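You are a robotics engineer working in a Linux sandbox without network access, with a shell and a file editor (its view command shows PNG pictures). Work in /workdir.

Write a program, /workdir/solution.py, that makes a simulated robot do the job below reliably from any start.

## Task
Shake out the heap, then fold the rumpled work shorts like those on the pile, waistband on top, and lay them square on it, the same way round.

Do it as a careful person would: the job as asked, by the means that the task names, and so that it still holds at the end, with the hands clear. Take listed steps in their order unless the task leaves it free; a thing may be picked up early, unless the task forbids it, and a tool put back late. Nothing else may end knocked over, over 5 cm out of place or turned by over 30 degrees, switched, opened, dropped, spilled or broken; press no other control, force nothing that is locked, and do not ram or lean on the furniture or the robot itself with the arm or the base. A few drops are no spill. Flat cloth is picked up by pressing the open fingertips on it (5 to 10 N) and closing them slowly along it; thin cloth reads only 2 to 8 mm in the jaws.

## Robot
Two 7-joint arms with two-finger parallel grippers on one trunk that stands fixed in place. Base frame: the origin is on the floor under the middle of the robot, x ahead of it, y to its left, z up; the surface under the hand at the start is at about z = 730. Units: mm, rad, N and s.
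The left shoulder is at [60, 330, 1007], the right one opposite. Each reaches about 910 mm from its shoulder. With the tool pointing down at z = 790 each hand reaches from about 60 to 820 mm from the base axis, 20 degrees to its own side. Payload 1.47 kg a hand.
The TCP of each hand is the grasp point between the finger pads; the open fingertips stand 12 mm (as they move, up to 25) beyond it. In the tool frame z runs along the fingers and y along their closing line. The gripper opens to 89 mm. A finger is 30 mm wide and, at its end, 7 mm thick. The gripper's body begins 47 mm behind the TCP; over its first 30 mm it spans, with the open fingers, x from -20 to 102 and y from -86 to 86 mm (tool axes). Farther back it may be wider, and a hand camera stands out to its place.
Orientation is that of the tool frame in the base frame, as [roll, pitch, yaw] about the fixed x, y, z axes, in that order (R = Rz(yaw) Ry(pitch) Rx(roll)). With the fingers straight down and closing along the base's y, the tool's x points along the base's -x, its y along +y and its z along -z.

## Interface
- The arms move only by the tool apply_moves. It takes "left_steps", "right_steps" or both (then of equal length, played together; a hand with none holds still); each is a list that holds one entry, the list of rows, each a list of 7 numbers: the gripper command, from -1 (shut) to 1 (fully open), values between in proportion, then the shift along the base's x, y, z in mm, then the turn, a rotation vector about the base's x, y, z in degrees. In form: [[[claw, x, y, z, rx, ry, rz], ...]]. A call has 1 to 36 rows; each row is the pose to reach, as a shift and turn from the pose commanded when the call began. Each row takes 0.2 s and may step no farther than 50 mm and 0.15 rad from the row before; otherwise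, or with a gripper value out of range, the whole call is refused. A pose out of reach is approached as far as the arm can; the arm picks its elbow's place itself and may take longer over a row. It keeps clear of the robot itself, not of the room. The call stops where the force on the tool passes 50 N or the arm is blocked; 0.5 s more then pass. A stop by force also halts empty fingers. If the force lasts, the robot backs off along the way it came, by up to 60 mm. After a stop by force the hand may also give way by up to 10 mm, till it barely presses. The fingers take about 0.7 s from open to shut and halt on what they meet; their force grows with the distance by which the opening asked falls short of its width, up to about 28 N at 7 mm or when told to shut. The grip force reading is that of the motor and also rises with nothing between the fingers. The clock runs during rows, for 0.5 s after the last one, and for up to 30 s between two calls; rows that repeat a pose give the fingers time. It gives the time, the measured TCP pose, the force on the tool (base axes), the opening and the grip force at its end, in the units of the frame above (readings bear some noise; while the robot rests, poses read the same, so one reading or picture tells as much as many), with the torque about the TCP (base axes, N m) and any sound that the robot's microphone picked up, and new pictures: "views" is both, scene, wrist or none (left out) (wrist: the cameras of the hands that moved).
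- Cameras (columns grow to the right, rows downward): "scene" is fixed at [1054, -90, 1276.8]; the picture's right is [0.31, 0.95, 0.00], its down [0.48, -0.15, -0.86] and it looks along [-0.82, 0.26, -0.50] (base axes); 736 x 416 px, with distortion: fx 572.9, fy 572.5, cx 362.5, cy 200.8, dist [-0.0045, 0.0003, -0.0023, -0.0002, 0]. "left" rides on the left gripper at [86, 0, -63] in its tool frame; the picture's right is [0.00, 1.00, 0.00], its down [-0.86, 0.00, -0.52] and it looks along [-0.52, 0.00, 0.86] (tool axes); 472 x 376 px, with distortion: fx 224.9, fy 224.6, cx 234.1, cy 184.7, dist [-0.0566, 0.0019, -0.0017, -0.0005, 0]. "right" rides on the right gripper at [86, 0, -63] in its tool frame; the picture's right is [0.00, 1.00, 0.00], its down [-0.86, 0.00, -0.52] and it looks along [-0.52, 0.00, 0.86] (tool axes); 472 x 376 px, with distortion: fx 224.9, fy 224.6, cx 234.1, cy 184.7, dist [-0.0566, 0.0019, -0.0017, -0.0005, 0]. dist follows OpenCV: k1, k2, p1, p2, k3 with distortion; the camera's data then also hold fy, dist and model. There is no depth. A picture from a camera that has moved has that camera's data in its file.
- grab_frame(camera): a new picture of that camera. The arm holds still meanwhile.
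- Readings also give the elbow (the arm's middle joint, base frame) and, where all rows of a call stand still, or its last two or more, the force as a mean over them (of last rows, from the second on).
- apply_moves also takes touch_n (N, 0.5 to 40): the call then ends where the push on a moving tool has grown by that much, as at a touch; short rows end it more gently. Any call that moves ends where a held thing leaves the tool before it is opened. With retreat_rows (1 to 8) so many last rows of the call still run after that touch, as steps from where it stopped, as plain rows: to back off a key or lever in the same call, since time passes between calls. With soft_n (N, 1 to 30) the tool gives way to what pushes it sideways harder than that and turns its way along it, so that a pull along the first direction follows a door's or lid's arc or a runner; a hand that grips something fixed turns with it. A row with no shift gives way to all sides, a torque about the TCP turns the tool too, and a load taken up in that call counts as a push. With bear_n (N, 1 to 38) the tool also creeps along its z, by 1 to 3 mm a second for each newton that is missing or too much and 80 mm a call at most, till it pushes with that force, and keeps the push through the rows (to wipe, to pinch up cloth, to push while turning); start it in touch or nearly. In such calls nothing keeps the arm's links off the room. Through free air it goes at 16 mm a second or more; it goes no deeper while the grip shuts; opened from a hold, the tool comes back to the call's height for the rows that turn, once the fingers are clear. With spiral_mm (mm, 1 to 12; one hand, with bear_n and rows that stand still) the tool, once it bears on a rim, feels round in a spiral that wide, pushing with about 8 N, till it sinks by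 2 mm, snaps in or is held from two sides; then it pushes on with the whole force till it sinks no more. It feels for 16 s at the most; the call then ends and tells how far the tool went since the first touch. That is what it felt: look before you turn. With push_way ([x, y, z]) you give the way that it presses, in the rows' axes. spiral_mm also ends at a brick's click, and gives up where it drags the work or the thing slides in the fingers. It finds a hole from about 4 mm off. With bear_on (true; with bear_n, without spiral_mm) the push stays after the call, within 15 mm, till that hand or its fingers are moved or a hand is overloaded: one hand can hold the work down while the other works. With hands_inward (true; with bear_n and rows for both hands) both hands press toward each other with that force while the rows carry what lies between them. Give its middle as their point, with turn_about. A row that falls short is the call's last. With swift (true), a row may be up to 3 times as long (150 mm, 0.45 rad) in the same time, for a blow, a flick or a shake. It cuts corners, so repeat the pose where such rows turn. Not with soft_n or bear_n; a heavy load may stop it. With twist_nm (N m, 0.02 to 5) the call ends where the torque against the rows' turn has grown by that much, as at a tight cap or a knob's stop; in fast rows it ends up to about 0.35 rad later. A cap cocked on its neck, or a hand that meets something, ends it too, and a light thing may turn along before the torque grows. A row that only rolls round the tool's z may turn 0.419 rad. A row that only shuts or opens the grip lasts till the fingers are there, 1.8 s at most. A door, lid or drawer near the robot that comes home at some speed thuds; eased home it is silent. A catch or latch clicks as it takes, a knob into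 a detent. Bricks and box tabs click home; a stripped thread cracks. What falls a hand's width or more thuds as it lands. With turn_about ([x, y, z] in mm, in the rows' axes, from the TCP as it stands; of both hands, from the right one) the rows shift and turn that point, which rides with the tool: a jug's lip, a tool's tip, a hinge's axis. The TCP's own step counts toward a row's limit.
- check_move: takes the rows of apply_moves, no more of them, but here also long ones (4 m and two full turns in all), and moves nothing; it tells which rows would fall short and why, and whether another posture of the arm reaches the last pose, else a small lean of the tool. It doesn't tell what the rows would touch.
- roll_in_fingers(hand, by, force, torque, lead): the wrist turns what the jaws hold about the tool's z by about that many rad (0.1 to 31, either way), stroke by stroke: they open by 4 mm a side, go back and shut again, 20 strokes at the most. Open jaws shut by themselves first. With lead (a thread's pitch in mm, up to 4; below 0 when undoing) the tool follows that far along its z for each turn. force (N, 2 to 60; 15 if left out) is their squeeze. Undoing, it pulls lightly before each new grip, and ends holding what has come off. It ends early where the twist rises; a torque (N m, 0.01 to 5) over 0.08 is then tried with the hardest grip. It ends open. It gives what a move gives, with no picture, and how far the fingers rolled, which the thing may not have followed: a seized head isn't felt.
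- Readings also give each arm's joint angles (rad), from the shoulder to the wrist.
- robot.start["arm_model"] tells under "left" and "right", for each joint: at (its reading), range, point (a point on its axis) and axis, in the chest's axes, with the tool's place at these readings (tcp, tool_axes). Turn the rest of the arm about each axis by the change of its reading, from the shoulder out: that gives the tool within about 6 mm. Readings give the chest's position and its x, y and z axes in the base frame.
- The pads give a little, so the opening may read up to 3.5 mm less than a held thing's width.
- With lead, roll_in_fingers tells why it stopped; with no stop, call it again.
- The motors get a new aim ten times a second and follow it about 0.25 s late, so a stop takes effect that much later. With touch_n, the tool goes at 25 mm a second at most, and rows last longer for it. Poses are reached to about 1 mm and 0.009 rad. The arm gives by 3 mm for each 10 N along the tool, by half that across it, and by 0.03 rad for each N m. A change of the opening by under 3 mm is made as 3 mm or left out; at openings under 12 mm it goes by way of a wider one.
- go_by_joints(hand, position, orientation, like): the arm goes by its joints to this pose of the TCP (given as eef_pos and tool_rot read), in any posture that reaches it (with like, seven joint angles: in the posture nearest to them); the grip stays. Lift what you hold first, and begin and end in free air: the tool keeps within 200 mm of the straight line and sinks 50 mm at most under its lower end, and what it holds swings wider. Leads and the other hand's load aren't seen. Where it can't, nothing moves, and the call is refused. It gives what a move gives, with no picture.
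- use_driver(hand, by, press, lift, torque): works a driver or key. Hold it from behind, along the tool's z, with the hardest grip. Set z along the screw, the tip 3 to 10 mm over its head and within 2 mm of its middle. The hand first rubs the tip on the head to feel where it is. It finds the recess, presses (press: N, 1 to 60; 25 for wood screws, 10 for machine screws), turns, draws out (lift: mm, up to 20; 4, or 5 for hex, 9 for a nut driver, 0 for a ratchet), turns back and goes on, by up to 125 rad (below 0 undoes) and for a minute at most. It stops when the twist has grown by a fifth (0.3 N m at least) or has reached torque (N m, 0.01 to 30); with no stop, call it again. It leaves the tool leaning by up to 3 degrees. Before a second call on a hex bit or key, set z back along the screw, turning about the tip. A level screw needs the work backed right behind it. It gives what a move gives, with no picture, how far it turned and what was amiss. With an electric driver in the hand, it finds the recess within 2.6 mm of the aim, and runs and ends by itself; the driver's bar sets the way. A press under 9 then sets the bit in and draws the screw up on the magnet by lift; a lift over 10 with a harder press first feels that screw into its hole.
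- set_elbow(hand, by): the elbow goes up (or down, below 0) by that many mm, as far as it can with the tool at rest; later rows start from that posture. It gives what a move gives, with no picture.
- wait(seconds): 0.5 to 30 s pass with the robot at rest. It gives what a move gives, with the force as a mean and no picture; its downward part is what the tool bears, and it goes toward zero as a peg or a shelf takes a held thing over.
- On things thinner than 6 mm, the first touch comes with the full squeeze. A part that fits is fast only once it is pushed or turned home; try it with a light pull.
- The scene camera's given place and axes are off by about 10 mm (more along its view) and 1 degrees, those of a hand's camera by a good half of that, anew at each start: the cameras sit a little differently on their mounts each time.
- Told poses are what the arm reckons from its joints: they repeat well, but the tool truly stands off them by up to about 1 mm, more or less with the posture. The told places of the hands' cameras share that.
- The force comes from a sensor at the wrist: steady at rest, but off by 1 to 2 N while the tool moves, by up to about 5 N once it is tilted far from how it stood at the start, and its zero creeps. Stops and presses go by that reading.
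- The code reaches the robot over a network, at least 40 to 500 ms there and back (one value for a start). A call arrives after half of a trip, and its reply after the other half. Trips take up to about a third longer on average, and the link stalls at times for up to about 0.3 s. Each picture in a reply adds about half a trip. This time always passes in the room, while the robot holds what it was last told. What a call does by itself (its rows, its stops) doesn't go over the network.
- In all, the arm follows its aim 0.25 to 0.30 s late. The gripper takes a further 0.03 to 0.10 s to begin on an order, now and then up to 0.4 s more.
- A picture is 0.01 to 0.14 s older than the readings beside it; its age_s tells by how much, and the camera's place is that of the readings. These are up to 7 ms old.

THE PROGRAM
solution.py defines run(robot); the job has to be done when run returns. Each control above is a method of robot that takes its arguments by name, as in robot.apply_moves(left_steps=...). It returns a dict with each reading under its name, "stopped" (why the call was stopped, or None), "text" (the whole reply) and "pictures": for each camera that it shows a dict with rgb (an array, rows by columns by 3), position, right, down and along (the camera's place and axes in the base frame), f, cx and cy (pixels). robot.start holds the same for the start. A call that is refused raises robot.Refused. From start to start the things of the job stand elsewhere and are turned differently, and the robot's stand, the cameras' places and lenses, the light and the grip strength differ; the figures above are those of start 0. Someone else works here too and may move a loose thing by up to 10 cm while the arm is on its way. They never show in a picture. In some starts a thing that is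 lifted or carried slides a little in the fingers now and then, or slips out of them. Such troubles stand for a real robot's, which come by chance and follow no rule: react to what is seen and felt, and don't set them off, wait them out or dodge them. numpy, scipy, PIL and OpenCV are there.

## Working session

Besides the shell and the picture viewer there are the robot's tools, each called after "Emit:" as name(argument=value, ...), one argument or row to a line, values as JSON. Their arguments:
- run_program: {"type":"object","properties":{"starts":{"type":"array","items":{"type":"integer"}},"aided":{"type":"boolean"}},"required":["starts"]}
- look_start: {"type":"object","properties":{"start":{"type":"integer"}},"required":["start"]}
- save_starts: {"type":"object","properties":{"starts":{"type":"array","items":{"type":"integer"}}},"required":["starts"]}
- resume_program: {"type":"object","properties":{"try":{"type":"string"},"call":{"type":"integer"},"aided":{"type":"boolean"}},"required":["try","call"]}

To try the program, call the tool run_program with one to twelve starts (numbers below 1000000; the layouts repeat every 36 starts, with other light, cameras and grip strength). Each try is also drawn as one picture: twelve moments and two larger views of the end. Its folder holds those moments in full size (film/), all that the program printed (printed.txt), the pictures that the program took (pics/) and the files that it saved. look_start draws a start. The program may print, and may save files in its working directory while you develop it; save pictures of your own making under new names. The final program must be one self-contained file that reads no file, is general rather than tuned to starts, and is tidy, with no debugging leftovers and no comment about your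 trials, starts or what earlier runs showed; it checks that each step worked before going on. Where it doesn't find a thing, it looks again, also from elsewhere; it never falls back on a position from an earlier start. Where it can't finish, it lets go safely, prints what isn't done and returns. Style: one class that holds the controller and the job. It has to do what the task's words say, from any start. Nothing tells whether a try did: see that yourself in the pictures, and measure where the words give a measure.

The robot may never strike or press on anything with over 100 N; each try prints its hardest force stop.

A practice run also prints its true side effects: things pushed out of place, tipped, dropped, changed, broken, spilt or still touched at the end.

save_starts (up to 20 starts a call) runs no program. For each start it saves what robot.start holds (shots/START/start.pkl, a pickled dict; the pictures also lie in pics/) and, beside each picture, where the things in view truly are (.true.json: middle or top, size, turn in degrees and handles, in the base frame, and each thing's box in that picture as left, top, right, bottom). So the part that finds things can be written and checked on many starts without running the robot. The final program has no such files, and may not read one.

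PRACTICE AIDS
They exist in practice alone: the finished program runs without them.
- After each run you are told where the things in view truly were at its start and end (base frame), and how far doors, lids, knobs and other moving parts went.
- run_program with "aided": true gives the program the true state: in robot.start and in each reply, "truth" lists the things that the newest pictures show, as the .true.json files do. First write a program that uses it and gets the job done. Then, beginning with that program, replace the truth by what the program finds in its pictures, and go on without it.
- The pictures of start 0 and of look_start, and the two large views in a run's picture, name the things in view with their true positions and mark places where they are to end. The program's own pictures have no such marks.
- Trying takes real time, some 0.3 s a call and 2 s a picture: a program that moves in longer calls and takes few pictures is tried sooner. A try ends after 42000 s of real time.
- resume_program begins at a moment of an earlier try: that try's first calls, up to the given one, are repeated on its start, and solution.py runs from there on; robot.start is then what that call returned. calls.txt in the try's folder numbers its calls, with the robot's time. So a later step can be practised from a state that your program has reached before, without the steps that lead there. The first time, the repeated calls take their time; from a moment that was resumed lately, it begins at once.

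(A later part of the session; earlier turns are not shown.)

```bash
cd /workdir && sed -n 1,420p core.py
```

```text
"""Shakes out a heap of shorts, folds them like those on the pile and lays them on it."""
import cv2
import numpy as np
from scipy import ndimage
from scipy.optimize import least_squares
from scipy.spatial.transform import Rotation

HANDS = ("left", "right")
SIDES = (("left", 1), ("right", -1))
CRAMPED = {"left": 240.0, "right": 340.0}     # least mm from shoulder to wrist; nearer, the elbow swings out
DOWN = np.diag([1.0, -1.0, -1.0])
CELL = 2.0                                    # mm per cell of the map of the table
MAP_X, MAP_Y = np.arange(140, 1020, CELL), np.arange(-260, 1000, CELL)
GRID = np.stack(np.meshgrid(MAP_X, MAP_Y, indexing="ij"), -1)
OPEN, SHUT = 1.0, -1.0
TABLE_NEAR = 225.0
BOARD_HALF, BOARD_TOP, PILE_TOP = 180.0, 12.0, 44.0
HOLD_AT, HOLD_WIDTH = 254.0, 268.0            # mm from the waist's edge to the grips at the cross fold; width there
OVERHANG = 22.0                               # mm that the side seams stand over the table's edge there
NEAR_SPOT = np.array([450.0, 425.0, -12.0])   # where both hands reach the pile
ROUNDS = 36
ALONG, INSET, HAND_V, PRESS = False, 24, 134, 0
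# Outlines in mm. HALF and FLAT: x from the waist's edge (0) to the hems, y from the centre line.
HALF = np.array([(0, 0), (0, 190), (-40, 191), (-70, 205), (-150, 240), (-270, 278), (-370, 293), (-470, 297),
                 (-470, 75), (-268, 0)], float) * [1, -1]
FLAT = np.vstack([HALF[1:], HALF[-2:0:-1] * [1, -1]])
# PACKET: from the middle of folded shorts, x toward the waistband and y toward the centre fold.
PACKET = np.array([(135, 153), (133, -35), (93, -37), (64, -53), (64, -129), (52, -131), (52, -146), (-25, -142),
                   (-105, -129), (-133, -116), (-133, 153)], float)


class Unfinished(Exception):
    """The job can't be finished."""


class Slipped(Exception):
    """The cloth has left a hand that carried it."""


def unit(v):
    v = np.asarray(v, float)
    return v / max(np.linalg.norm(v), 1e-9)


def heading(v):
    return float(np.degrees(np.arctan2(v[1], v[0])))


def toward(angle):
    return np.array([np.cos(np.radians(angle)), np.sin(np.radians(angle))])


def wrap(angle, period=360.0):
    return (angle + period / 2) % period - period / 2


def cells(points):
    """Row and column in the map of points on the table."""
    return (np.asarray(points, float)[..., :2] - GRID[0, 0]) / CELL


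def fill(polygon):
    mask = np.zeros(GRID.shape[:2], np.uint8)
    cv2.fillPoly(mask, [np.round(cells(polygon)[:, ::-1] * 16).astype(np.int32)], 1, shift=4)
    return mask > 0


def outline(mask):
    rims = cv2.findContours(mask.astype(np.uint8), cv2.RETR_EXTERNAL, cv2.CHAIN_APPROX_NONE)[0]
    return max(rims, key=len)[:, 0, ::-1] * CELL + GRID[0, 0]


def placed(points, place):
    """Points of an outline on the table; place is [x, y, turn in degrees]."""
    c, s = toward(place[2])
    return np.asarray(points, float) @ [[c, s], [-s, c]] + place[:2]


def spaced(polygon, step):
    polygon = np.vstack([polygon, polygon[:1]])
    way = np.r_[0, np.cumsum(np.linalg.norm(np.diff(polygon, axis=0), axis=1))]
    return np.column_stack([np.interp(np.arange(0, way[-1], step), way, c) for c in polygon.T])


def distance_to(mask):
    """A function that gives how far points lie outside a silhouette (below 0 inside)."""
    field = (ndimage.distance_transform_edt(~mask) - ndimage.distance_transform_edt(mask)) * CELL
    field -= np.sign(field) * CELL / 2
    return lambda points: ndimage.map_coordinates(field, cells(np.atleast_2d(points)).T, order=1, mode="nearest")


def fit(shape, mask, turns, edge=-np.inf):
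    """Lays an outline on a silhouette; returns its place and how far its points on the table lie outside."""
    points, distance, middle = spaced(shape, 10), distance_to(mask), GRID[mask].mean(0)
    tries = []
    for turn in turns:
        place = np.r_[middle - placed(points.mean(0), [0, 0, turn]), turn]
        for _ in range(3):
            kept = points[placed(points, place)[:, 1] > edge + 12]
            result = least_squares(lambda p: distance(placed(kept, p)), place,
                                   loss="cauchy", f_scale=5, x_scale=[1, 1, 0.25])
            place = result.x
        tries.append(result)
    best = min(tries, key=lambda result: result.cost)
    return best.x, best.fun


def smooth_rim(mask, step=4.0):
    """Evenly spaced points counter-clockwise round a silhouette."""
    rim = ndimage.gaussian_filter1d(outline(mask), 1.5, axis=0, mode="wrap")
    if cv2.contourArea(rim.astype(np.float32), True) < 0:
        rim = rim[::-1]
    return spaced(rim, step)


def bends(rim, reach=7):
    """How sharply a rim turns at each point (degrees, convex above 0), and the way out there."""
    before, after = rim - np.roll(rim, reach, 0), np.roll(rim, -reach, 0) - rim
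    first = np.degrees(np.arctan2(before[:, 1], before[:, 0]))
    turn = wrap(np.degrees(np.arctan2(after[:, 1], after[:, 0])) - first)
    return turn, toward(first + turn / 2 - 90).T


def way_through(mask, a, b):
    """The length of the shortest way between two points that stays in a silhouette, with one bend at the most."""
    distance = distance_to(mask)
    via = np.vstack([a, smooth_rim(mask, 10)])
    parts = np.linspace(0, 1, 30)[:, None, None]
    ways = np.concatenate([end + (via - end) * parts for end in (a, b)])
    outside = distance(ways.reshape(-1, 2)).reshape(-1, len(via)).max(0)
    lengths = np.linalg.norm(via - a, axis=1) + np.linalg.norm(via - b, axis=1)
    return lengths[np.argmin(lengths + 10 * np.maximum(outside, 8))]


class ShortsFolder:
    def __init__(self, robot):
        self.robot = robot
        self.reading = robot.start
        self.model = robot.start["arm_model"]
        self.shoulder = {h: np.add(self.model[h]["point"][0], robot.start["chest position"]) for h in HANDS}
        self.table = 730.0
        self.edge = None
        self.mount = {h: np.zeros(6) for h in HANDS}
        self.pose = {h: np.r_[self.measured(h), OPEN] for h in HANDS}
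        self.pile = None
        self.pile_rim = None
        self.home = None
        self.pictures = []
        self.holding = set()
        self.released = []
        self.history = []

    # ---- Motion. A pose is [x, y, z, yaw, lean x, lean y, grip], its angles in degrees. ----

    @staticmethod
    def rotation(pose):
        lean = Rotation.from_rotvec([-pose[5], pose[4], 0], degrees=True).inv()
        return (lean * Rotation.from_euler("z", pose[3], degrees=True)).as_matrix() @ DOWN

    def measured(self, hand):
        place = np.array(self.reading[hand + "_eef_pos"], float)
        axes = Rotation.from_euler("xyz", self.reading[hand + "_tool_rot"]).as_matrix()
        lean = unit(axes[:2, 2]) * np.degrees(np.arccos(np.clip(-axes[2, 2], -1, 1)))
        upright = self.rotation(np.r_[place, 0, lean]).T @ axes
        roll = np.degrees(self.reading[hand + "_joint angles"][6]) * (1 if hand == "left" else -1)
        guess = heading(place - self.shoulder[hand]) + roll
        return np.r_[place, guess + wrap(-heading(upright[:, 0]) - guess), lean]

    def wrist_of(self, hand, pose):
        along = self.rotation(pose)[:, 2]
        out = unit(np.r_[(pose[:3] - self.shoulder[hand])[:2], 0])
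        return pose[:3] - 247 * along - 76 * unit(np.cross(np.cross(out, [0, 0, 1]), along))

    def stretch_of(self, hand, pose):
        return np.linalg.norm(self.wrist_of(hand, pose) - self.shoulder[hand])

    def clearance(self, poses):
        """The least gap between the two arms, each taken as a chain of balls."""
        balls = []
        for hand, pose in poses.items():
            shoulder, wrist, axes = self.shoulder[hand], self.wrist_of(hand, pose), self.rotation(pose)
            span, way = min(np.linalg.norm(wrist - shoulder), 648), unit(wrist - shoulder)
            ahead = (298 ** 2 - 351 ** 2 + span ** 2) / (2 * span)
            elbow = shoulder + ahead * way + np.sqrt(298 ** 2 - ahead ** 2) * unit([0, 0, 1] - way[2] * way)
            chain = np.vstack([np.linspace(a, b, 6) for a, b in (
                (shoulder, elbow), (elbow, wrist), (pose[:3] - 247 * axes[:, 2], pose[:3] - 120 * axes[:, 2]))])
            hand_balls = pose[:3] + np.array([(0, 45, -65), (0, -45, -65), (100, 0, -75)]) @ axes.T
            balls.append((np.vstack([chain, hand_balls]), np.r_[np.full(len(chain), 50), 38, 38, 38]))
        (a, size_a), (b, size_b) = balls
        return (np.linalg.norm(a[:, None] - b, axis=2) - size_a[:, None] - size_b).min()

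    def at(self, hand, place, yaw=None, grip=None, way=None):
        """A pose that leans (along way, else along the arm) no more than the arm needs to reach it with ease."""
        now = self.pose[hand]
        pose = np.r_[place, now[3] if yaw is None else yaw, 0, 0, now[6] if grip is None else grip]
        out = unit((pose[:3] - self.shoulder[hand])[:2]) if way is None else way
        options = []
        for lean in np.arange(-30, 1, 2.0) if self.stretch_of(hand, pose) < CRAMPED[hand] else np.arange(0, 92, 2.0):
            pose[4:6] = lean * out
            span = self.stretch_of(hand, pose)
            options.append((max(span - 615, 0) + max(CRAMPED[hand] - span, 0) + 0.3 * abs(lean), lean))
        pose[4:6] = min(options)[1] * out
        return pose

    def play(self, rows, **options):
        """Plays rows {hand: pose} in one call. Returns False if the call was stopped."""
        steps = {}
        for hand in rows[0]:
            start, back = self.pose[hand], self.rotation(self.pose[hand]).T
            steps[hand + "_steps"] = [[
                [float(np.clip(pose[6], -1, 1)), *(pose[:3] - start[:3]).tolist(),
                 *Rotation.from_matrix(self.rotation(pose) @ back).as_rotvec(degrees=True).tolist()]
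                for pose in (row[hand] for row in rows)]]
        self.reading = self.robot.apply_moves(**steps, **options)
        stopped, text = self.reading["stopped"], self.reading["text"]
        for hand, pose in rows[-1].items():
            self.pose[hand], real = pose.copy(), self.measured(hand)
            if stopped or "out of reach" in text or "bear_n" in options or np.linalg.norm(real[:3] - pose[:3]) > 8:
                self.pose[hand][:6] = real
        if "right" in rows[0] and self.reading["right_elbow"][1] < -440:
            self.reading = dict(self.robot.set_elbow(hand="right", by=300), pictures=self.reading.get("pictures"))
        self.holding = {h for h in self.holding if self.pose[h][6] == SHUT}
        lost = {h for h in self.holding if not self.holds(h) or f"({h} hand): the held thing left" in text}
        if lost:
            self.holding -= lost
            raise Slipped
        return not stopped

    def move(self, *legs, step=48.0, views="none", **options):
        """Goes through legs {hand: pose, "rows": least number of rows} on straight lines."""
        turn = 25.0 if options.get("swift") else 8.0
        now, rows = {h: self.pose[h] for h in HANDS if any(h in leg for leg in legs)}, []
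        for leg in legs:
            change = {h: leg.get(h, now[h]) - now[h] for h in now}
            count = max(max(np.linalg.norm(d[:3]) / step, (abs(d[3]) + np.linalg.norm(d[4:6])) / turn)
                        for d in change.values())
            count = max(int(np.ceil(count - 1e-6)), leg.get("rows", 1))
            rows += [{h: now[h] + change[h] * (i + 1) / count for h in now} for i in range(count - 1)]
            now = {h: leg.get(h, now[h]) for h in now}
            rows.append(now)
        if len(rows) <= 36:
            return self.play(rows, views=views, **options)
        return self.play(rows[:36], views="none", **options) and self.move(*rows[36:], step=step, views=views, **options)

    def shifted(self, hand, by=(0, 0, 0), grip=None):
        pose = self.pose[hand].copy()
        pose[:3] += by
        if grip is not None:
            pose[6] = grip
        return pose

    def rest_pose(self, hand):
        return self.at(hand, [480, 480, 1100] if hand == "left" else [480, -260, 1050], 0, OPEN)

    def straighten(self, hand):
        """Brings the elbow into the upright plane of the arm."""
        pose = self.pose[hand]
        side = 1 if hand == "left" else -1
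        bearing = heading(pose[:3] - self.shoulder[hand])
        like = list(self.reading[hand + "_joint angles"])
        if abs(like[2]) < 0.35:
            return
        like[0], like[2], like[4] = -side * np.radians(bearing), 0.0, 0.0
        like[6] = side * np.radians(pose[3] - bearing)
        try:
            self.reading = self.robot.go_by_joints(
                hand=hand, position=pose[:3].tolist(), like=[float(q) for q in like],
                orientation=Rotation.from_matrix(self.rotation(pose)).as_euler("xyz").tolist())
        except self.robot.Refused:
            return
        self.pose[hand][:6] = self.measured(hand)

    def rest(self):
        self.move({h: self.rest_pose(h) for h in HANDS})
        for hand in HANDS:
            self.straighten(hand)

    # ---- Cameras ----

    def eye(self, place, yaw=0.0, lean=(25, 0)):
        """The pose that puts the hand's camera at this place."""
        pose = np.r_[place, yaw, lean, OPEN]
        pose[:3] -= self.rotation(pose) @ [86, 0, -63]
        return pose

    def look(self, **poses):
        self.move(poses, {"rows": 2}, views="wrist")
        pictures = self.reading.get("pictures") or {}
        return {h: dict(pictures[h] if h in pictures else self.robot.grab_frame(camera=h)["pictures"][h], hand=h)
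                for h in poses}

    def frame(self, picture, mount=None):
        """The camera's true place and axes."""
        mount = self.mount[picture["hand"]] if mount is None else mount
        axes = np.column_stack([picture["right"], picture["down"], picture["along"]])
        return picture["position"] + axes @ mount[:3], axes @ Rotation.from_rotvec(mount[3:] / 1000).as_matrix()

    def project(self, picture, points):
        place, axes = self.frame(picture)
        local = (points - place) @ axes
        x, y = np.moveaxis(local[..., :2] / np.maximum(local[..., 2:], 1), -1, 0)
        k1, k2, p1, p2, k3 = picture["dist"]
        r2 = np.minimum(x * x + y * y, 4)
        gain = 1 + r2 * (k1 + r2 * (k2 + r2 * k3))
        u = picture["f"] * (x * gain + 2 * p1 * x * y + p2 * (r2 + 2 * x * x)) + picture["cx"]
        v = picture["fy"] * (y * gain + p1 * (r2 + 2 * y * y) + 2 * p2 * x * y) + picture["cy"]
        return u.astype(np.float32), v.astype(np.float32)

    @staticmethod
    def clear_of_fingers(picture):
        height, width = picture["rgb"].shape[:2]
        mask = np.zeros((height, width), np.uint8)
        mask[2:int(0.53 * height), 2:-2] = 255
        mask[2:int(0.86 * height), int(0.39 * width):int(0.61 * width)] = 255
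        return mask

    def calibrate(self, pictures):
        """Finds how a camera sits on its mount from features seen in several of its pictures.

        Returns the places of those features."""
        sift, found = cv2.SIFT_create(contrastThreshold=0.008), []
        for pic in pictures:
            grey = cv2.createCLAHE(2.0, (4, 4)).apply(cv2.cvtColor(pic["rgb"], cv2.COLOR_RGB2GRAY))
            keys, marks = sift.detectAndCompute(grey, self.clear_of_fingers(pic))
            if len(keys) < 2:
                return np.zeros((0, 3))
            lens = np.array([[pic["f"], 0, pic["cx"]], [0, pic["fy"], pic["cy"]], [0, 0, 1]])
            flat = cv2.undistortPoints(np.array([[k.pt] for k in keys]), lens, np.array(pic["dist"], float))
            found.append((np.c_[flat[:, 0], np.ones(len(keys))], marks))
        pairs = np.array([(i, j, *found[i][0][a.queryIdx], *found[j][0][a.trainIdx])
                          for i in range(len(found)) for j in range(i)
                          for a, b in cv2.BFMatcher().knnMatch(found[i][1], found[j][1], k=2)
                          if a.distance < 0.8 * b.distance])
        if len(pairs) < 20:
            return np.zeros((0, 3))

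        def cross(mount, pairs):
            places, axes = map(np.array, zip(*(self.frame(pic, mount) for pic in pictures)))
            i, j = pairs[:, :2].astype(int).T
            a, b = np.einsum("nij,nj->ni", axes[i], pairs[:, 2:5]), np.einsum("nij,nj->ni", axes[j], pairs[:, 5:])
            normal, base = np.cross(a, b), places[j] - places[i]
            size = (normal ** 2).sum(1) + 1e-12
            far_a, far_b = ((np.cross(base, d) * normal).sum(1) / size for d in (b, a))
            miss = (base * normal).sum(1) / np.sqrt(size) / np.hypot(far_a, far_b) * pictures[0]["f"]
            return miss, places[i] + a * far_a[:, None], np.minimum(far_a, far_b)

        mount = np.zeros(6)
        for limit in (12, 3, 1.2):
            miss, points, far = cross(mount, pairs)
            good = (abs(miss) < limit) & (far > 150) & (points[:, 2] > -100)
            mount = least_squares(lambda m: np.r_[cross(m, pairs[good])[0], m / 20], mount,
                                  loss="cauchy", f_scale=limit / 3).x
        self.mount[pictures[0]["hand"]] = mount
        return cross(mount, pairs[good])[1]

    def top_view(self, picture, height):
        """The picture's colours on a level plane over the map, and where it shows them."""
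        u, v = self.project(picture, np.dstack([GRID, np.full(GRID.shape[:2], height)]))
        colour = cv2.remap(picture["rgb"].astype(np.float32), u, v, cv2.INTER_LINEAR)
        return colour, cv2.remap(self.clear_of_fingers(picture), u, v, cv2.INTER_NEAREST) > 0

    @staticmethod
    def blueness(colour):
        return np.log((colour[..., 2] + 6) / (colour[..., 0] + 6))

    def cloth_map(self, pictures, height, skip_pile=True):
        """The cells in which every picture that shows them shows cloth."""
        least = np.full(GRID.shape[:2], np.inf)
        for pic in pictures:
            colour, shown = self.top_view(pic, height)
            if skip_pile:
                place = self.frame(pic)[0]
                shadow = np.vstack([place[:2] + (self.pile_rim - place[:2]) * (place[2] - height) / (place[2] - z)
                                    for z in (self.table + 10, self.table + 48)])
                hull = cv2.convexHull(shadow.astype(np.float32))[:, 0]
                shown &= ~ndimage.binary_dilation(fill(hull), iterations=3)
            value = self.blueness(cv2.GaussianBlur(colour, (0, 0), 0.8)) - self.blue_level(pic)
            least = np.where(shown, np.minimum(least, value), least)
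        return ndimage.binary_opening(np.isfinite(least) & (least > 0), iterations=2)

    def blue_level(self, picture):
        """The blueness that parts the cloth from the wood in this picture."""
        colour, shown = self.top_view(picture, self.table)
        values = self.blueness(colour)[shown & (GRID[..., 0] > 240) & (GRID[..., 1] > -60)]
        wood, cloth = np.percentile(values, [10, 99])
        for _ in range(3):
            middle = (wood + cloth) / 2
            wood, cloth = np.median(values[values <= middle]), np.median(values[values >= middle])
        return wood + max(0.6 * (cloth - wood), 0.4)

    @staticmethod
    def blobs(mask, least=4000):
        labels, count = ndimage.label(mask)
        parts = [labels == i + 1 for i in range(count)]
        parts = [ndimage.binary_fill_holes(p) for p in parts if p.sum() * CELL ** 2 > least]
        return sorted(parts, key=np.sum, reverse=True)

    def get_bearings(self):
        """Calibrates both hand cameras and finds the table's height and the pile."""
        self.move({h: self.at(h, [self.pose[h][0], 400 if h == "left" else -180, 1080]) for h in HANDS})
        self.rest()
        views = [self.look(left=self.eye(*a), right=self.eye(*b)) for a, b in (
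            (([560, 620, 1180], 0, (25, 0)), ([560, -20, 1180], 20, (18, 15))),
            (([540, 640, 1100], 60, (20, 5)), ([540, -20, 1100], 80, (10, 25))),
            (([620, 440, 1150], -60, (10, -10)), ([580, -20, 1130], -30, (12, 5))),
            (([700, 520, 1100], 0, (0, 5)), ([680, -80, 1100], 20, (-5, 20))),
            (([580, 380, 1200], -10, (35, 5)), ([580, -150, 1150], 30, (25, 30))))]
        points = np.vstack([self.calibrate([v[h] for v in views]) for h in HANDS])
        near = points[(points[:, 0] > 260) & (points[:, 1] > -50) & (abs(points[:, 2] - self.table) < 25), 2]
        if len(near) >= 5:
            likeliest = max(near, key=lambda z: (abs(near - z) < 3).sum())
            self.table = float(np.median(near[abs(near - likeliest) < 4]))
        self.rest()
        self.find_pile()
        self.home = self.pile.copy()

    def view_pile(self, middle, height):
        """The silhouette of the pile, which is looked for round middle and then farther off."""
        for shift in ((0, 0), (0, 120), (0, -120)):
            self.pictures = [self.look(left=self.eye([*(middle + shift + aside), self.table + 450], 0, lean))["left"]
```

```bash
cd /workdir && sed -n 420,800p core.py
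```

```text
            self.pictures = [self.look(left=self.eye([*(middle + shift + aside), self.table + 450], 0, lean))["left"]
                             for aside, lean in (((0, 40), (22, 0)), ((110, -60), (8, 10)))]
            parts = self.blobs(self.cloth_map(self.pictures, self.table + height, skip_pile=False), 30000)
            if parts:
                return max(parts, key=lambda part: GRID[part][:, 1].mean())
        raise Unfinished("the pile is not to be seen")

    def find_pile(self):
        """Finds where the folded shorts lie and how they are turned. Returns True if their outline is clear."""
        mask = self.view_pile(np.array([540.0, 620.0]) if self.pile is None else self.pile[:2], 38)
        self.pile, misfit = fit(PACKET, mask, range(-45, 46, 15))
        self.pile_rim = placed(PACKET, self.pile)
        return np.percentile(abs(misfit), 90) < 7

    def floor(self, point):
        """The height of what lies under the cloth at this point: table, board or pile."""
        u, v = placed(point - self.pile[:2], [0, 0, -self.pile[2]])
        if abs(u) < 160 and abs(v) < 180:
            return self.table + PILE_TOP
        return self.table + (BOARD_TOP if max(abs(u - 4), abs(v - 5)) < BOARD_HALF + 20 else 0)

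    def free_width(self):
        """How far to the left the table is free of the board."""
        return placed(np.array([(1, -1), (-1, -1)]) * BOARD_HALF + (4, 5), self.pile)[:, 1].min()

    def find_edge(self):
        """The y of the table's right edge, as the sharpest line along x that all pictures agree on."""
        xs, ys = np.arange(260, 800, 6.0), np.arange(-180, 20, 1.0)
        points, scores = np.stack(np.broadcast_arrays(xs[:, None], ys, self.table), -1), []
        for pic in self.pictures:
            u, v = self.project(pic, points)
            colour = np.log(cv2.remap(pic["rgb"].astype(np.float32), u, v, cv2.INTER_LINEAR) + 8)
            shown = cv2.remap(self.clear_of_fingers(pic), u, v, cv2.INTER_NEAREST).all(1)
            change = np.linalg.norm(ndimage.gaussian_filter1d(colour, 1.5, axis=1, order=1), axis=2)
            scores.append(np.median(change[shown], 0))
        return ys[np.argmax(np.min(scores, 0))]

    def survey(self):
        """Looks at the free part of the table from above and returns the shorts' silhouette."""
        self.move({h: self.at(h, np.r_[self.pose[h][:2], max(self.pose[h][2], self.table + 150)]) for h in HANDS})
        self.move({"right": self.rest_pose("right")})
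        self.straighten("right")
        for views in ((([620, 180, 1230], (22, -5)), ([420, 180, 1230], (10, -5))),
                      (([720, 80, 1180], (30, -10)), ([520, 420, 1230], (15, 0)))):
            self.pictures = [self.look(left=self.eye(place, 0, lean))["left"] for place, lean in views]
            self.straighten("left")
            if self.edge is None:
                self.edge = self.find_edge()
            parts = self.blobs(self.cloth_map(self.pictures, self.table + 6), 12000)
            if parts:
                return parts[0]
        raise Unfinished("the shorts are not to be seen on the table")

    def feel_table(self, mask):
        """Touches a bare spot of the table to learn its height."""
        spots = np.array([(x, y) for x in (320, 520, 700) for y in (40, 180, 320)], float)
        spot = spots[np.argmax(distance_to(mask)(spots))]
        low, high = (self.stance("left", spot, 0, 0, self.table + height, turns=[0])[0] for height in (-15, 25))
        self.move({"left": self.at("left", high[:3] + (0, 0, 150), 0, SHUT)}, {"left": high})
        if not self.move({"left": low}, step=10, touch_n=4):
            self.table = self.pose["left"][2] + 24 * self.rotation(self.pose["left"])[2, 2]
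        self.move({"left": self.shifted("left", (0, 0, 170))})

    def trace_seam(self, start, along, inward, length, height):
        """Follows the thin dark line under the waistband, whose upper edge sets out from start.

        Returns how clear it is and its points."""
        steps, depths = np.arange(0, length, 4.0), np.arange(-20, 104, 2.0)
        points = start + steps[:, None, None] * along + depths[:, None] * inward
        dark = np.zeros((len(steps), len(depths) - 6))
        for pic in self.pictures:
            u, v = self.project(pic, np.dstack([points, np.full(points.shape[:2], height)]))
            shade = cv2.remap(np.log(pic["rgb"].mean(2) + 5).astype(np.float32), u, v, cv2.INTER_CUBIC)
            shown = cv2.remap(self.clear_of_fingers(pic), u, v, cv2.INTER_NEAREST)[:, 3:-3] > 0
            line = np.minimum(shade[:, :-6], shade[:, 6:]) - shade[:, 3:-3] - 0.5 * abs(shade[:, :-6] - shade[:, 6:])
            dark = np.maximum(dark, shown * ndimage.median_filter(ndimage.maximum_filter1d(line, 2, axis=1), (5, 1)))
        score = np.clip(dark / 0.035, 0, 2) - 1
        score[0] -= 1e3 * (abs(depths[3:-3] - 42) > 14)
        for row, last in zip(score[1:], score):
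            row += np.maximum(last, ndimage.maximum_filter1d(last, 3) - 1)
        end, depth = np.unravel_index(np.argmax(score), score.shape)
        seam = []
        for step in range(end, -1, -1):
            if seam:
                depth = np.argmax(score[step] - np.abs(np.arange(score.shape[1]) - depth) ** 10.0)
            seam.insert(0, points[step, depth + 3])
        return score.max(), np.array(seam)

    @staticmethod
    def tips(rim):
        """Indices of a rim's convex corners."""
        turn = bends(rim)[0]
        return np.flatnonzero((turn > 30) & (turn == ndimage.maximum_filter1d(turn, 13, mode="wrap")))

    def waistband(self, mask):
        """The waistband's upper edge, from a corner on as far as it shows: (points, way inward, whether whole)."""
        rim, distance = smooth_rim(mask), distance_to(mask)
        tips, options = self.tips(rim), [(18, None, None, False)]
        for tip in tips:
            for side in (1, -1):
                run = rim[(tip + side * np.arange(8, 38)) % len(rim)]
                along = unit(run[-1] - run[0])
                inward = side * np.array([-along[1], along[0]])
                if abs((run - run[0]) @ inward).max() > 12:
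                    continue
                start = run.mean(0) + ((rim[tip] - run.mean(0)) @ along) * along
                score, seam = self.trace_seam(start, along, inward, 390, self.table + 8)
                if len(seam) > 45 and abs(distance(seam[14:36]) + 47).max() < 22:
                    edge = seam - 42 * inward
                    edge[0] = rim[tip]
                    last = min(rim[tips], key=lambda point: np.linalg.norm(point - edge[-1]))
                    whole = 335 < np.linalg.norm(last - edge[0]) < 410 and abs((last - edge[-1]) @ inward) < 25 \
                        and np.linalg.norm(last - edge[-1]) < 70
                    if whole:
                        edge[-1] = last
                    options.append((score + 20 * whole, edge, inward, whole))
        return max(options, key=lambda option: option[0])[1:]

    # ---- Handling cloth ----

    def on_table(self, point):
        return point[0] > TABLE_NEAR + 20 and point[1] > self.edge + 20 and self.floor(point) < self.table + 20

    def tipped(self, tip, yaw, lean=(0, 0), grip=SHUT):
        """The pose that has the middle of the fingertips at this place."""
        pose = np.r_[tip, yaw, lean, grip]
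        pose[:3] -= (12 if grip == OPEN else 24) * self.rotation(pose)[:, 2]
        return pose

    def stance(self, hand, point, yaw, slack=60, height=None, grip=SHUT, turns=range(-3, 4), least_lean=-20):
        """A pose with both fingertips level on a point, as near the yaw or its opposite as the arm can; its cost."""
        bearing = heading(point - self.shoulder[hand][:2])
        height = self.floor(point) if height is None else height
        options = [(1e4, None)]
        for off in np.arange(-slack, slack + 1, 7.5):
            for turn in yaw + off + 180 * np.array(turns):
                for lean in np.arange(least_lean, 46, 5.0) if abs(turn - bearing) < 150 else ():
                    pose = self.tipped([*point, height + 12 * abs(toward(lean)[1])], turn, lean * toward(turn), grip)
                    span = self.stretch_of(hand, pose)
                    if span < 640:
                        options.append((0.5 * abs(off) + 0.6 * abs(lean) + 0.05 * abs(turn - bearing)
                                        + max(span - 625, 0) + 0.5 * max(CRAMPED[hand] - span, 0), pose))
        return min(options, key=lambda option: option[0])[::-1]

    def closing_way(self, pose, out):
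        """The level direction of the closing line, on the side of out; zero where it runs across that."""
        way = self.rotation(pose)[:2, 1]
        share = 0 if out is None else way @ out
        return np.r_[way * np.sign(share) * (abs(share) > 0.5), 0]

    def pinch(self, poses, outs=None, opening=60.0, clear=100.0, press=7.0):
        """Presses the open fingers on the cloth, shuts them and lifts a little. Returns True if all hands hold it.

        With ways out of the cloth, the inner finger stays at the pose and the outer one comes to it."""
        slide = {h: self.closing_way(p, outs and outs[h]) * opening / 2 for h, p in poses.items()}

        def over(height):
            return {h: np.r_[p[:3] + slide[h] + (0, 0, height), p[3:6], opening / 44.5 - 1] for h, p in poses.items()}
        high = {h: self.at(h, p[:3] + [0, 0, 60], p[3], p[6]) for h, p in over(clear).items()}
        self.move(high, over(clear))
        idle = self.pushes(poses)
        press += max(idle.mean(), 0)
        if self.move(over(12)):
            for _ in range(4):
                self.move({h: self.shifted(h) for h in poses}, {"rows": 3}, bear_n=press)
                if (self.pushes(poses) - idle).min() > 2.5:
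                    break
            shut = {h: self.shifted(h, -slide[h], SHUT) for h in poses}
            for _ in range(2):
                if self.move(dict(shut, rows=5), {"rows": 2}, bear_n=press):
                    break
            self.move({h: self.shifted(h, (0, 0, 25)) for h in poses})
            if self.holds(*poses):
                self.holding = set(poses)
                return True
        self.let_go(poses)
        return False

    def pushes(self, hands):
        """The force that each hand reads against its fingertips."""
        return np.array([-self.rotation(self.pose[h])[:, 2] @ self.reading[h + "_wrist_force"] for h in hands])

    def holds(self, *hands):
        return all(self.pose[h][6] == SHUT and self.reading[h + "_width"] > 0.8 for h in hands)

    def let_go(self, hands):
        """Opens the fingers, draws them back and lifts the hands clear."""
        self.holding -= set(hands)
        self.released = [self.pose[h][:2] for h in hands]
        back = {h: self.shifted(h, -60 * self.rotation(self.pose[h])[:, 2], 0.0) for h in hands}
        self.move(dict({h: self.shifted(h, grip=0.0) for h in hands}, rows=2), {"rows": 1})
        self.move(back, {h: self.at(h, np.r_[p[:2], max(p[2], self.table + 200)], grip=0.0) for h, p in back.items()})

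    def smooth_out(self, outs, opening=45.0, press=3.0):
        """Lets go at the table, the outer finger of each hand stroking the pinched edge out of its pleat."""
        slide = {h: self.closing_way(self.pose[h], out) * opening / 2 for h, out in outs.items()}
        press += max(self.pushes(outs).mean(), 0)
        self.move({h: self.shifted(h) for h in outs}, {"rows": 1}, bear_n=press)
        self.move(dict({h: self.shifted(h, slide[h], opening / 44.5 - 1) for h in outs}, rows=4), {"rows": 1},
                  bear_n=press)
        self.released = [self.pose[h][:2] for h in outs]
        self.move({h: self.shifted(h, (0, 0, 8)) for h in outs}, {"rows": 2},
                  {h: self.shifted(h, (0, 0, 50)) for h in outs})

    def sweep(self, strokes, height):
        """Brushes the half-open left fingers along strokes (from, to) at a height, to lay down what stands up."""
        for start, end in strokes:
            first, last = (self.stance("left", point, heading(end - start), 0, height, 0.1, [0])[0] for point in (start, end))
            if first is not None and last is not None:
                up = np.r_[0, 0, 45, np.zeros(4)]
                self.move({"left": np.r_[self.pose["left"][:2], max(self.pose["left"][2], first[2] + 45), self.pose["left"][3:]]},
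                          {"left": first + up}, {"left": first + up / 4})
                self.move({"left": first}, {"left": last}, {"left": last + up}, step=14)

    def shake(self, hands, size=110):
        """Shakes what the hands hold up and down and to and fro."""
        legs = [{h: self.shifted(h, size * np.array(by)) for h in hands}
                for by in ((0, 0, -1), (0, 0, 0), (0, 0, -1), (0, 0, 0), (0.55, 0, -0.2), (-0.3, 0, 0), (0, 0, 0))]
        self.move(*legs, {"rows": 2}, step=140, swift=True)

    def carry(self, *stations, step=48.0, way=None, **options):
        """Moves through stations {hand: (place, yaw)}, leaning the hands on the way as their reach asks."""
        now = {h: self.pose[h][:4] for h in stations[0]}
        legs = []
        for station in stations:
            goal = {h: np.r_[place, now[h][3] if yaw is None else yaw] for h, (place, yaw) in station.items()}
            count = int(np.ceil(max(np.linalg.norm((goal[h] - now[h])[:3]) for h in now) / (2.9 * step) + 1e-6))
            for i in range(count):
                between = {h: now[h] + (goal[h] - now[h]) * (i + 1) / count for h in now}
                legs.append({h: self.at(h, p[:3], p[3], way=way) for h, p in between.items()})
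            now = goal
        return self.move(*legs, step=step, **options)

    # ---- The board under the pile ----

    def plan_push(self, way, length, turn, aside, mask):
        """Poses of the left hand for a push at aside mm from an edge's middle, or None if it can't be made."""
        start = np.r_[placed([4, 5], self.pile), self.pile[2] + way]

        def station(part, gap=0.0):
            angle = turn * part
            middle = start[:2] + length * part * np.sinc(angle / 360) * toward(start[2] + angle / 2)
            return placed([-BOARD_HALF - 14 - gap, aside], [*middle, start[2] + angle]), start[2] + angle

        stations = [station(0, 24)] + [station(part) for part in np.linspace(0, 1, int(length / 60) + 2)]
        stations.append(station(1, 12))
        point, angle = stations[0]
        if mask is not None and distance_to(mask)(placed([(0, -50), (0, 50)], [*point, angle])).min() < 28:
            return None
        plans = [[self.stance("left", point, angle, 0, self.table + 4, OPEN, [k], -20 if k % 2 else 20)
                  for point, angle in stations] for k in range(-3, 3)]
        poses, costs = zip(*min(plans, key=lambda plan: sum(cost for _, cost in plan)))
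        return poses if sum(costs) < 1e4 else None

    def push_board(self, way, length, turn, mask):
        """Slides the board along one of its axes with the open left fingers, turning it on the way."""
        lever = -135 ** 2 * np.radians(1) / length        # mm off the middle for each degree of turn
        for aside in sorted(np.arange(-130, 131, 20.0), key=lambda aside: abs(aside - lever * turn)):
            forced = (aside - np.clip(aside - lever * turn, -30, 30)) / lever
            part = min(1, 14 / max(abs(forced - turn), 1))
            poses = self.plan_push(way, length * part, forced * part, aside, mask)
            if poses:
                break
        else:
            return False
        above = [pose + [0, 0, height, 0, 0, 0, 0] for pose, height in ((poses[0], 130), (poses[0], 48), (poses[-1], 130))]
        self.move({"left": self.at("left", above[0][:3] + [0, 0, 60], above[0][3], OPEN)},
                  {"left": above[0]}, {"left": above[1]})
        landed = self.move({"left": poses[0]}, touch_n=5)
        if landed:
            self.move(*({"left": pose} for pose in poses[1:]), step=20)
        self.move({"left": self.shifted("left", (0, 0, 130))})
        self.find_pile()
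        return True

    def move_board(self, goal, tolerance, mask=None):
        """Slides the board till the pile lies at goal [x, y, turn]."""
        for _ in range(8):
            turn = goal[2] - self.pile[2]
            u, v = placed(goal[:2] - self.pile[:2], [0, 0, -self.pile[2] - turn / 2])
            if max(abs(u), abs(v)) < tolerance and abs(turn) < tolerance / 3:
                return True
            pushes = [(90 if v > 0 else -90, abs(v)), (0 if u > 0 else 180, abs(u))]
            pushes = [push for push in pushes if push[1] > tolerance] or [max(pushes, key=lambda push: push[1])]
            for way, length in pushes:
                share = turn * length / sum(push[1] for push in pushes)
                if self.push_board(way, max(length, abs(share) / 0.37), share, mask):
                    break
            else:
                return False
        return False

    def check_pile(self):
        """Looks whether someone has moved the pile; the place where it belongs then moves with it."""
        before = self.pile
        if not self.find_pile():
            self.pile, self.pile_rim = before, placed(PACKET, before)
        elif np.linalg.norm((self.pile - before)[:2]) > 35:
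            self.home += self.pile - before

    def has_room(self):
        return self.free_width() > self.edge + 545

    def make_room(self, mask=None):
        """Slides the board to the left if the spread shorts would reach it. Returns True if it pushed."""
        if self.has_room() or mask is not None and distance_to(mask)(spaced(self.pile_rim, 10)).min() < 30:
            return False
        length = max(self.edge + 775 - self.pile[1], 30)
        return self.push_board(90, length, np.clip(-self.pile[2], -0.3 * length, 0.3 * length), mask)

    # ---- Shaking out ----

    def tip_grips(self, mask):
        """Places to pinch at the silhouette's corners: (point, direction out of the cloth, sharpness)."""
        rim = smooth_rim(mask)
        turn, out = bends(rim)
        grips = []
        for index in self.tips(rim):
            for inset in (22, 35, 50, 70):
                point = rim[index] - inset * out[index]
                if self.on_table(point):
                    grips.append((point, heading(out[index]), turn[index] - 1.5 * (inset - 22)))
                    break
        return grips

    def hang_by_one(self, mask):
        """Lifts the shorts by the corner that hung lowest, shakes them and draws them out over the table."""
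        origin = self.released[0] if len(self.released) == 1 else GRID[mask].mean(0)
        options = [(1e3, None)]
        for point, out, sharpness in self.tip_grips(mask):
            pose, cost = self.stance("left", point, out)
            options.append((cost - np.linalg.norm(point - origin) - 0.2 * sharpness, pose))
        pose = min(options, key=lambda option: option[0])[1]
        if pose is None:
            inner = GRID[ndimage.binary_erosion(mask, iterations=12)]
            if len(inner):
                pose = self.stance("left", inner[np.argmin(np.linalg.norm(inner - (480, 180), axis=1))], 0, 90)[0]
        if pose is None:
            raise Unfinished("the shorts lie out of reach")
        if self.pinch({"left": pose}, opening=70, clear=140):
            self.shake_and_draw_out()

    def shake_and_draw_out(self):
        """Shakes what the left hand holds and draws it out over the table."""
        side = np.clip(self.free_width() - 110, 110, 420)
        self.carry({"left": ([*self.pose["left"][:2], self.pose["left"][2] + 180], None)},
                   {"left": ([600, min(side, 200), self.table + 670], 0)})
        self.shake(["left"])
        self.carry({"left": ([800, side, self.table + 600], None)}, {"left": ([760, side - 30, self.table + 430], None)},
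                   {"left": ([310, 50, self.table + 50], None)})
        self.let_go(["left"])

    def put_down(self):
        """Clears the empty hands away and lays what a hand still holds on the free part of the table."""
        empty = [h for h in HANDS if h not in self.holding]
        try:
            if empty:
                self.let_go(empty)
                self.move({h: self.rest_pose(h) for h in empty})
            self.released = []
            if len(self.holding) == 2:
                self.lay_toward_robot(np.linalg.norm((self.pose["left"] - self.pose["right"])[:2]))
            for hand in list(self.holding):
                rise = np.r_[self.pose[hand][:2], max(self.pose[hand][2], self.table + 400)]
                self.carry({hand: (rise, None)}, *({hand: ([x, 90, self.table + height], 20)}
                                                   for x, height in ((620, 560), (760, 440), (480, 60))))
                self.let_go([hand])
        except Slipped:
            self.put_down()

    def plan_pair(self, points, yaws):
        """Plans a pinch at two points, the left hand's first: (cost, poses, swing that brings them abreast)."""
        swing = wrap(90 - heading(points[0] - points[1]))
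        poses, cost = {}, 0.5 * abs(swing)
        for hand, point, yaw in zip(HANDS, points, yaws):
            poses[hand], price = self.stance(hand, point, wrap(yaw, 180))
            cost += price
        if cost < 1e3 and abs(swing) < 125 and self.clearance(poses) > 15:
            return cost, poses, swing
        return np.inf, None, None
```

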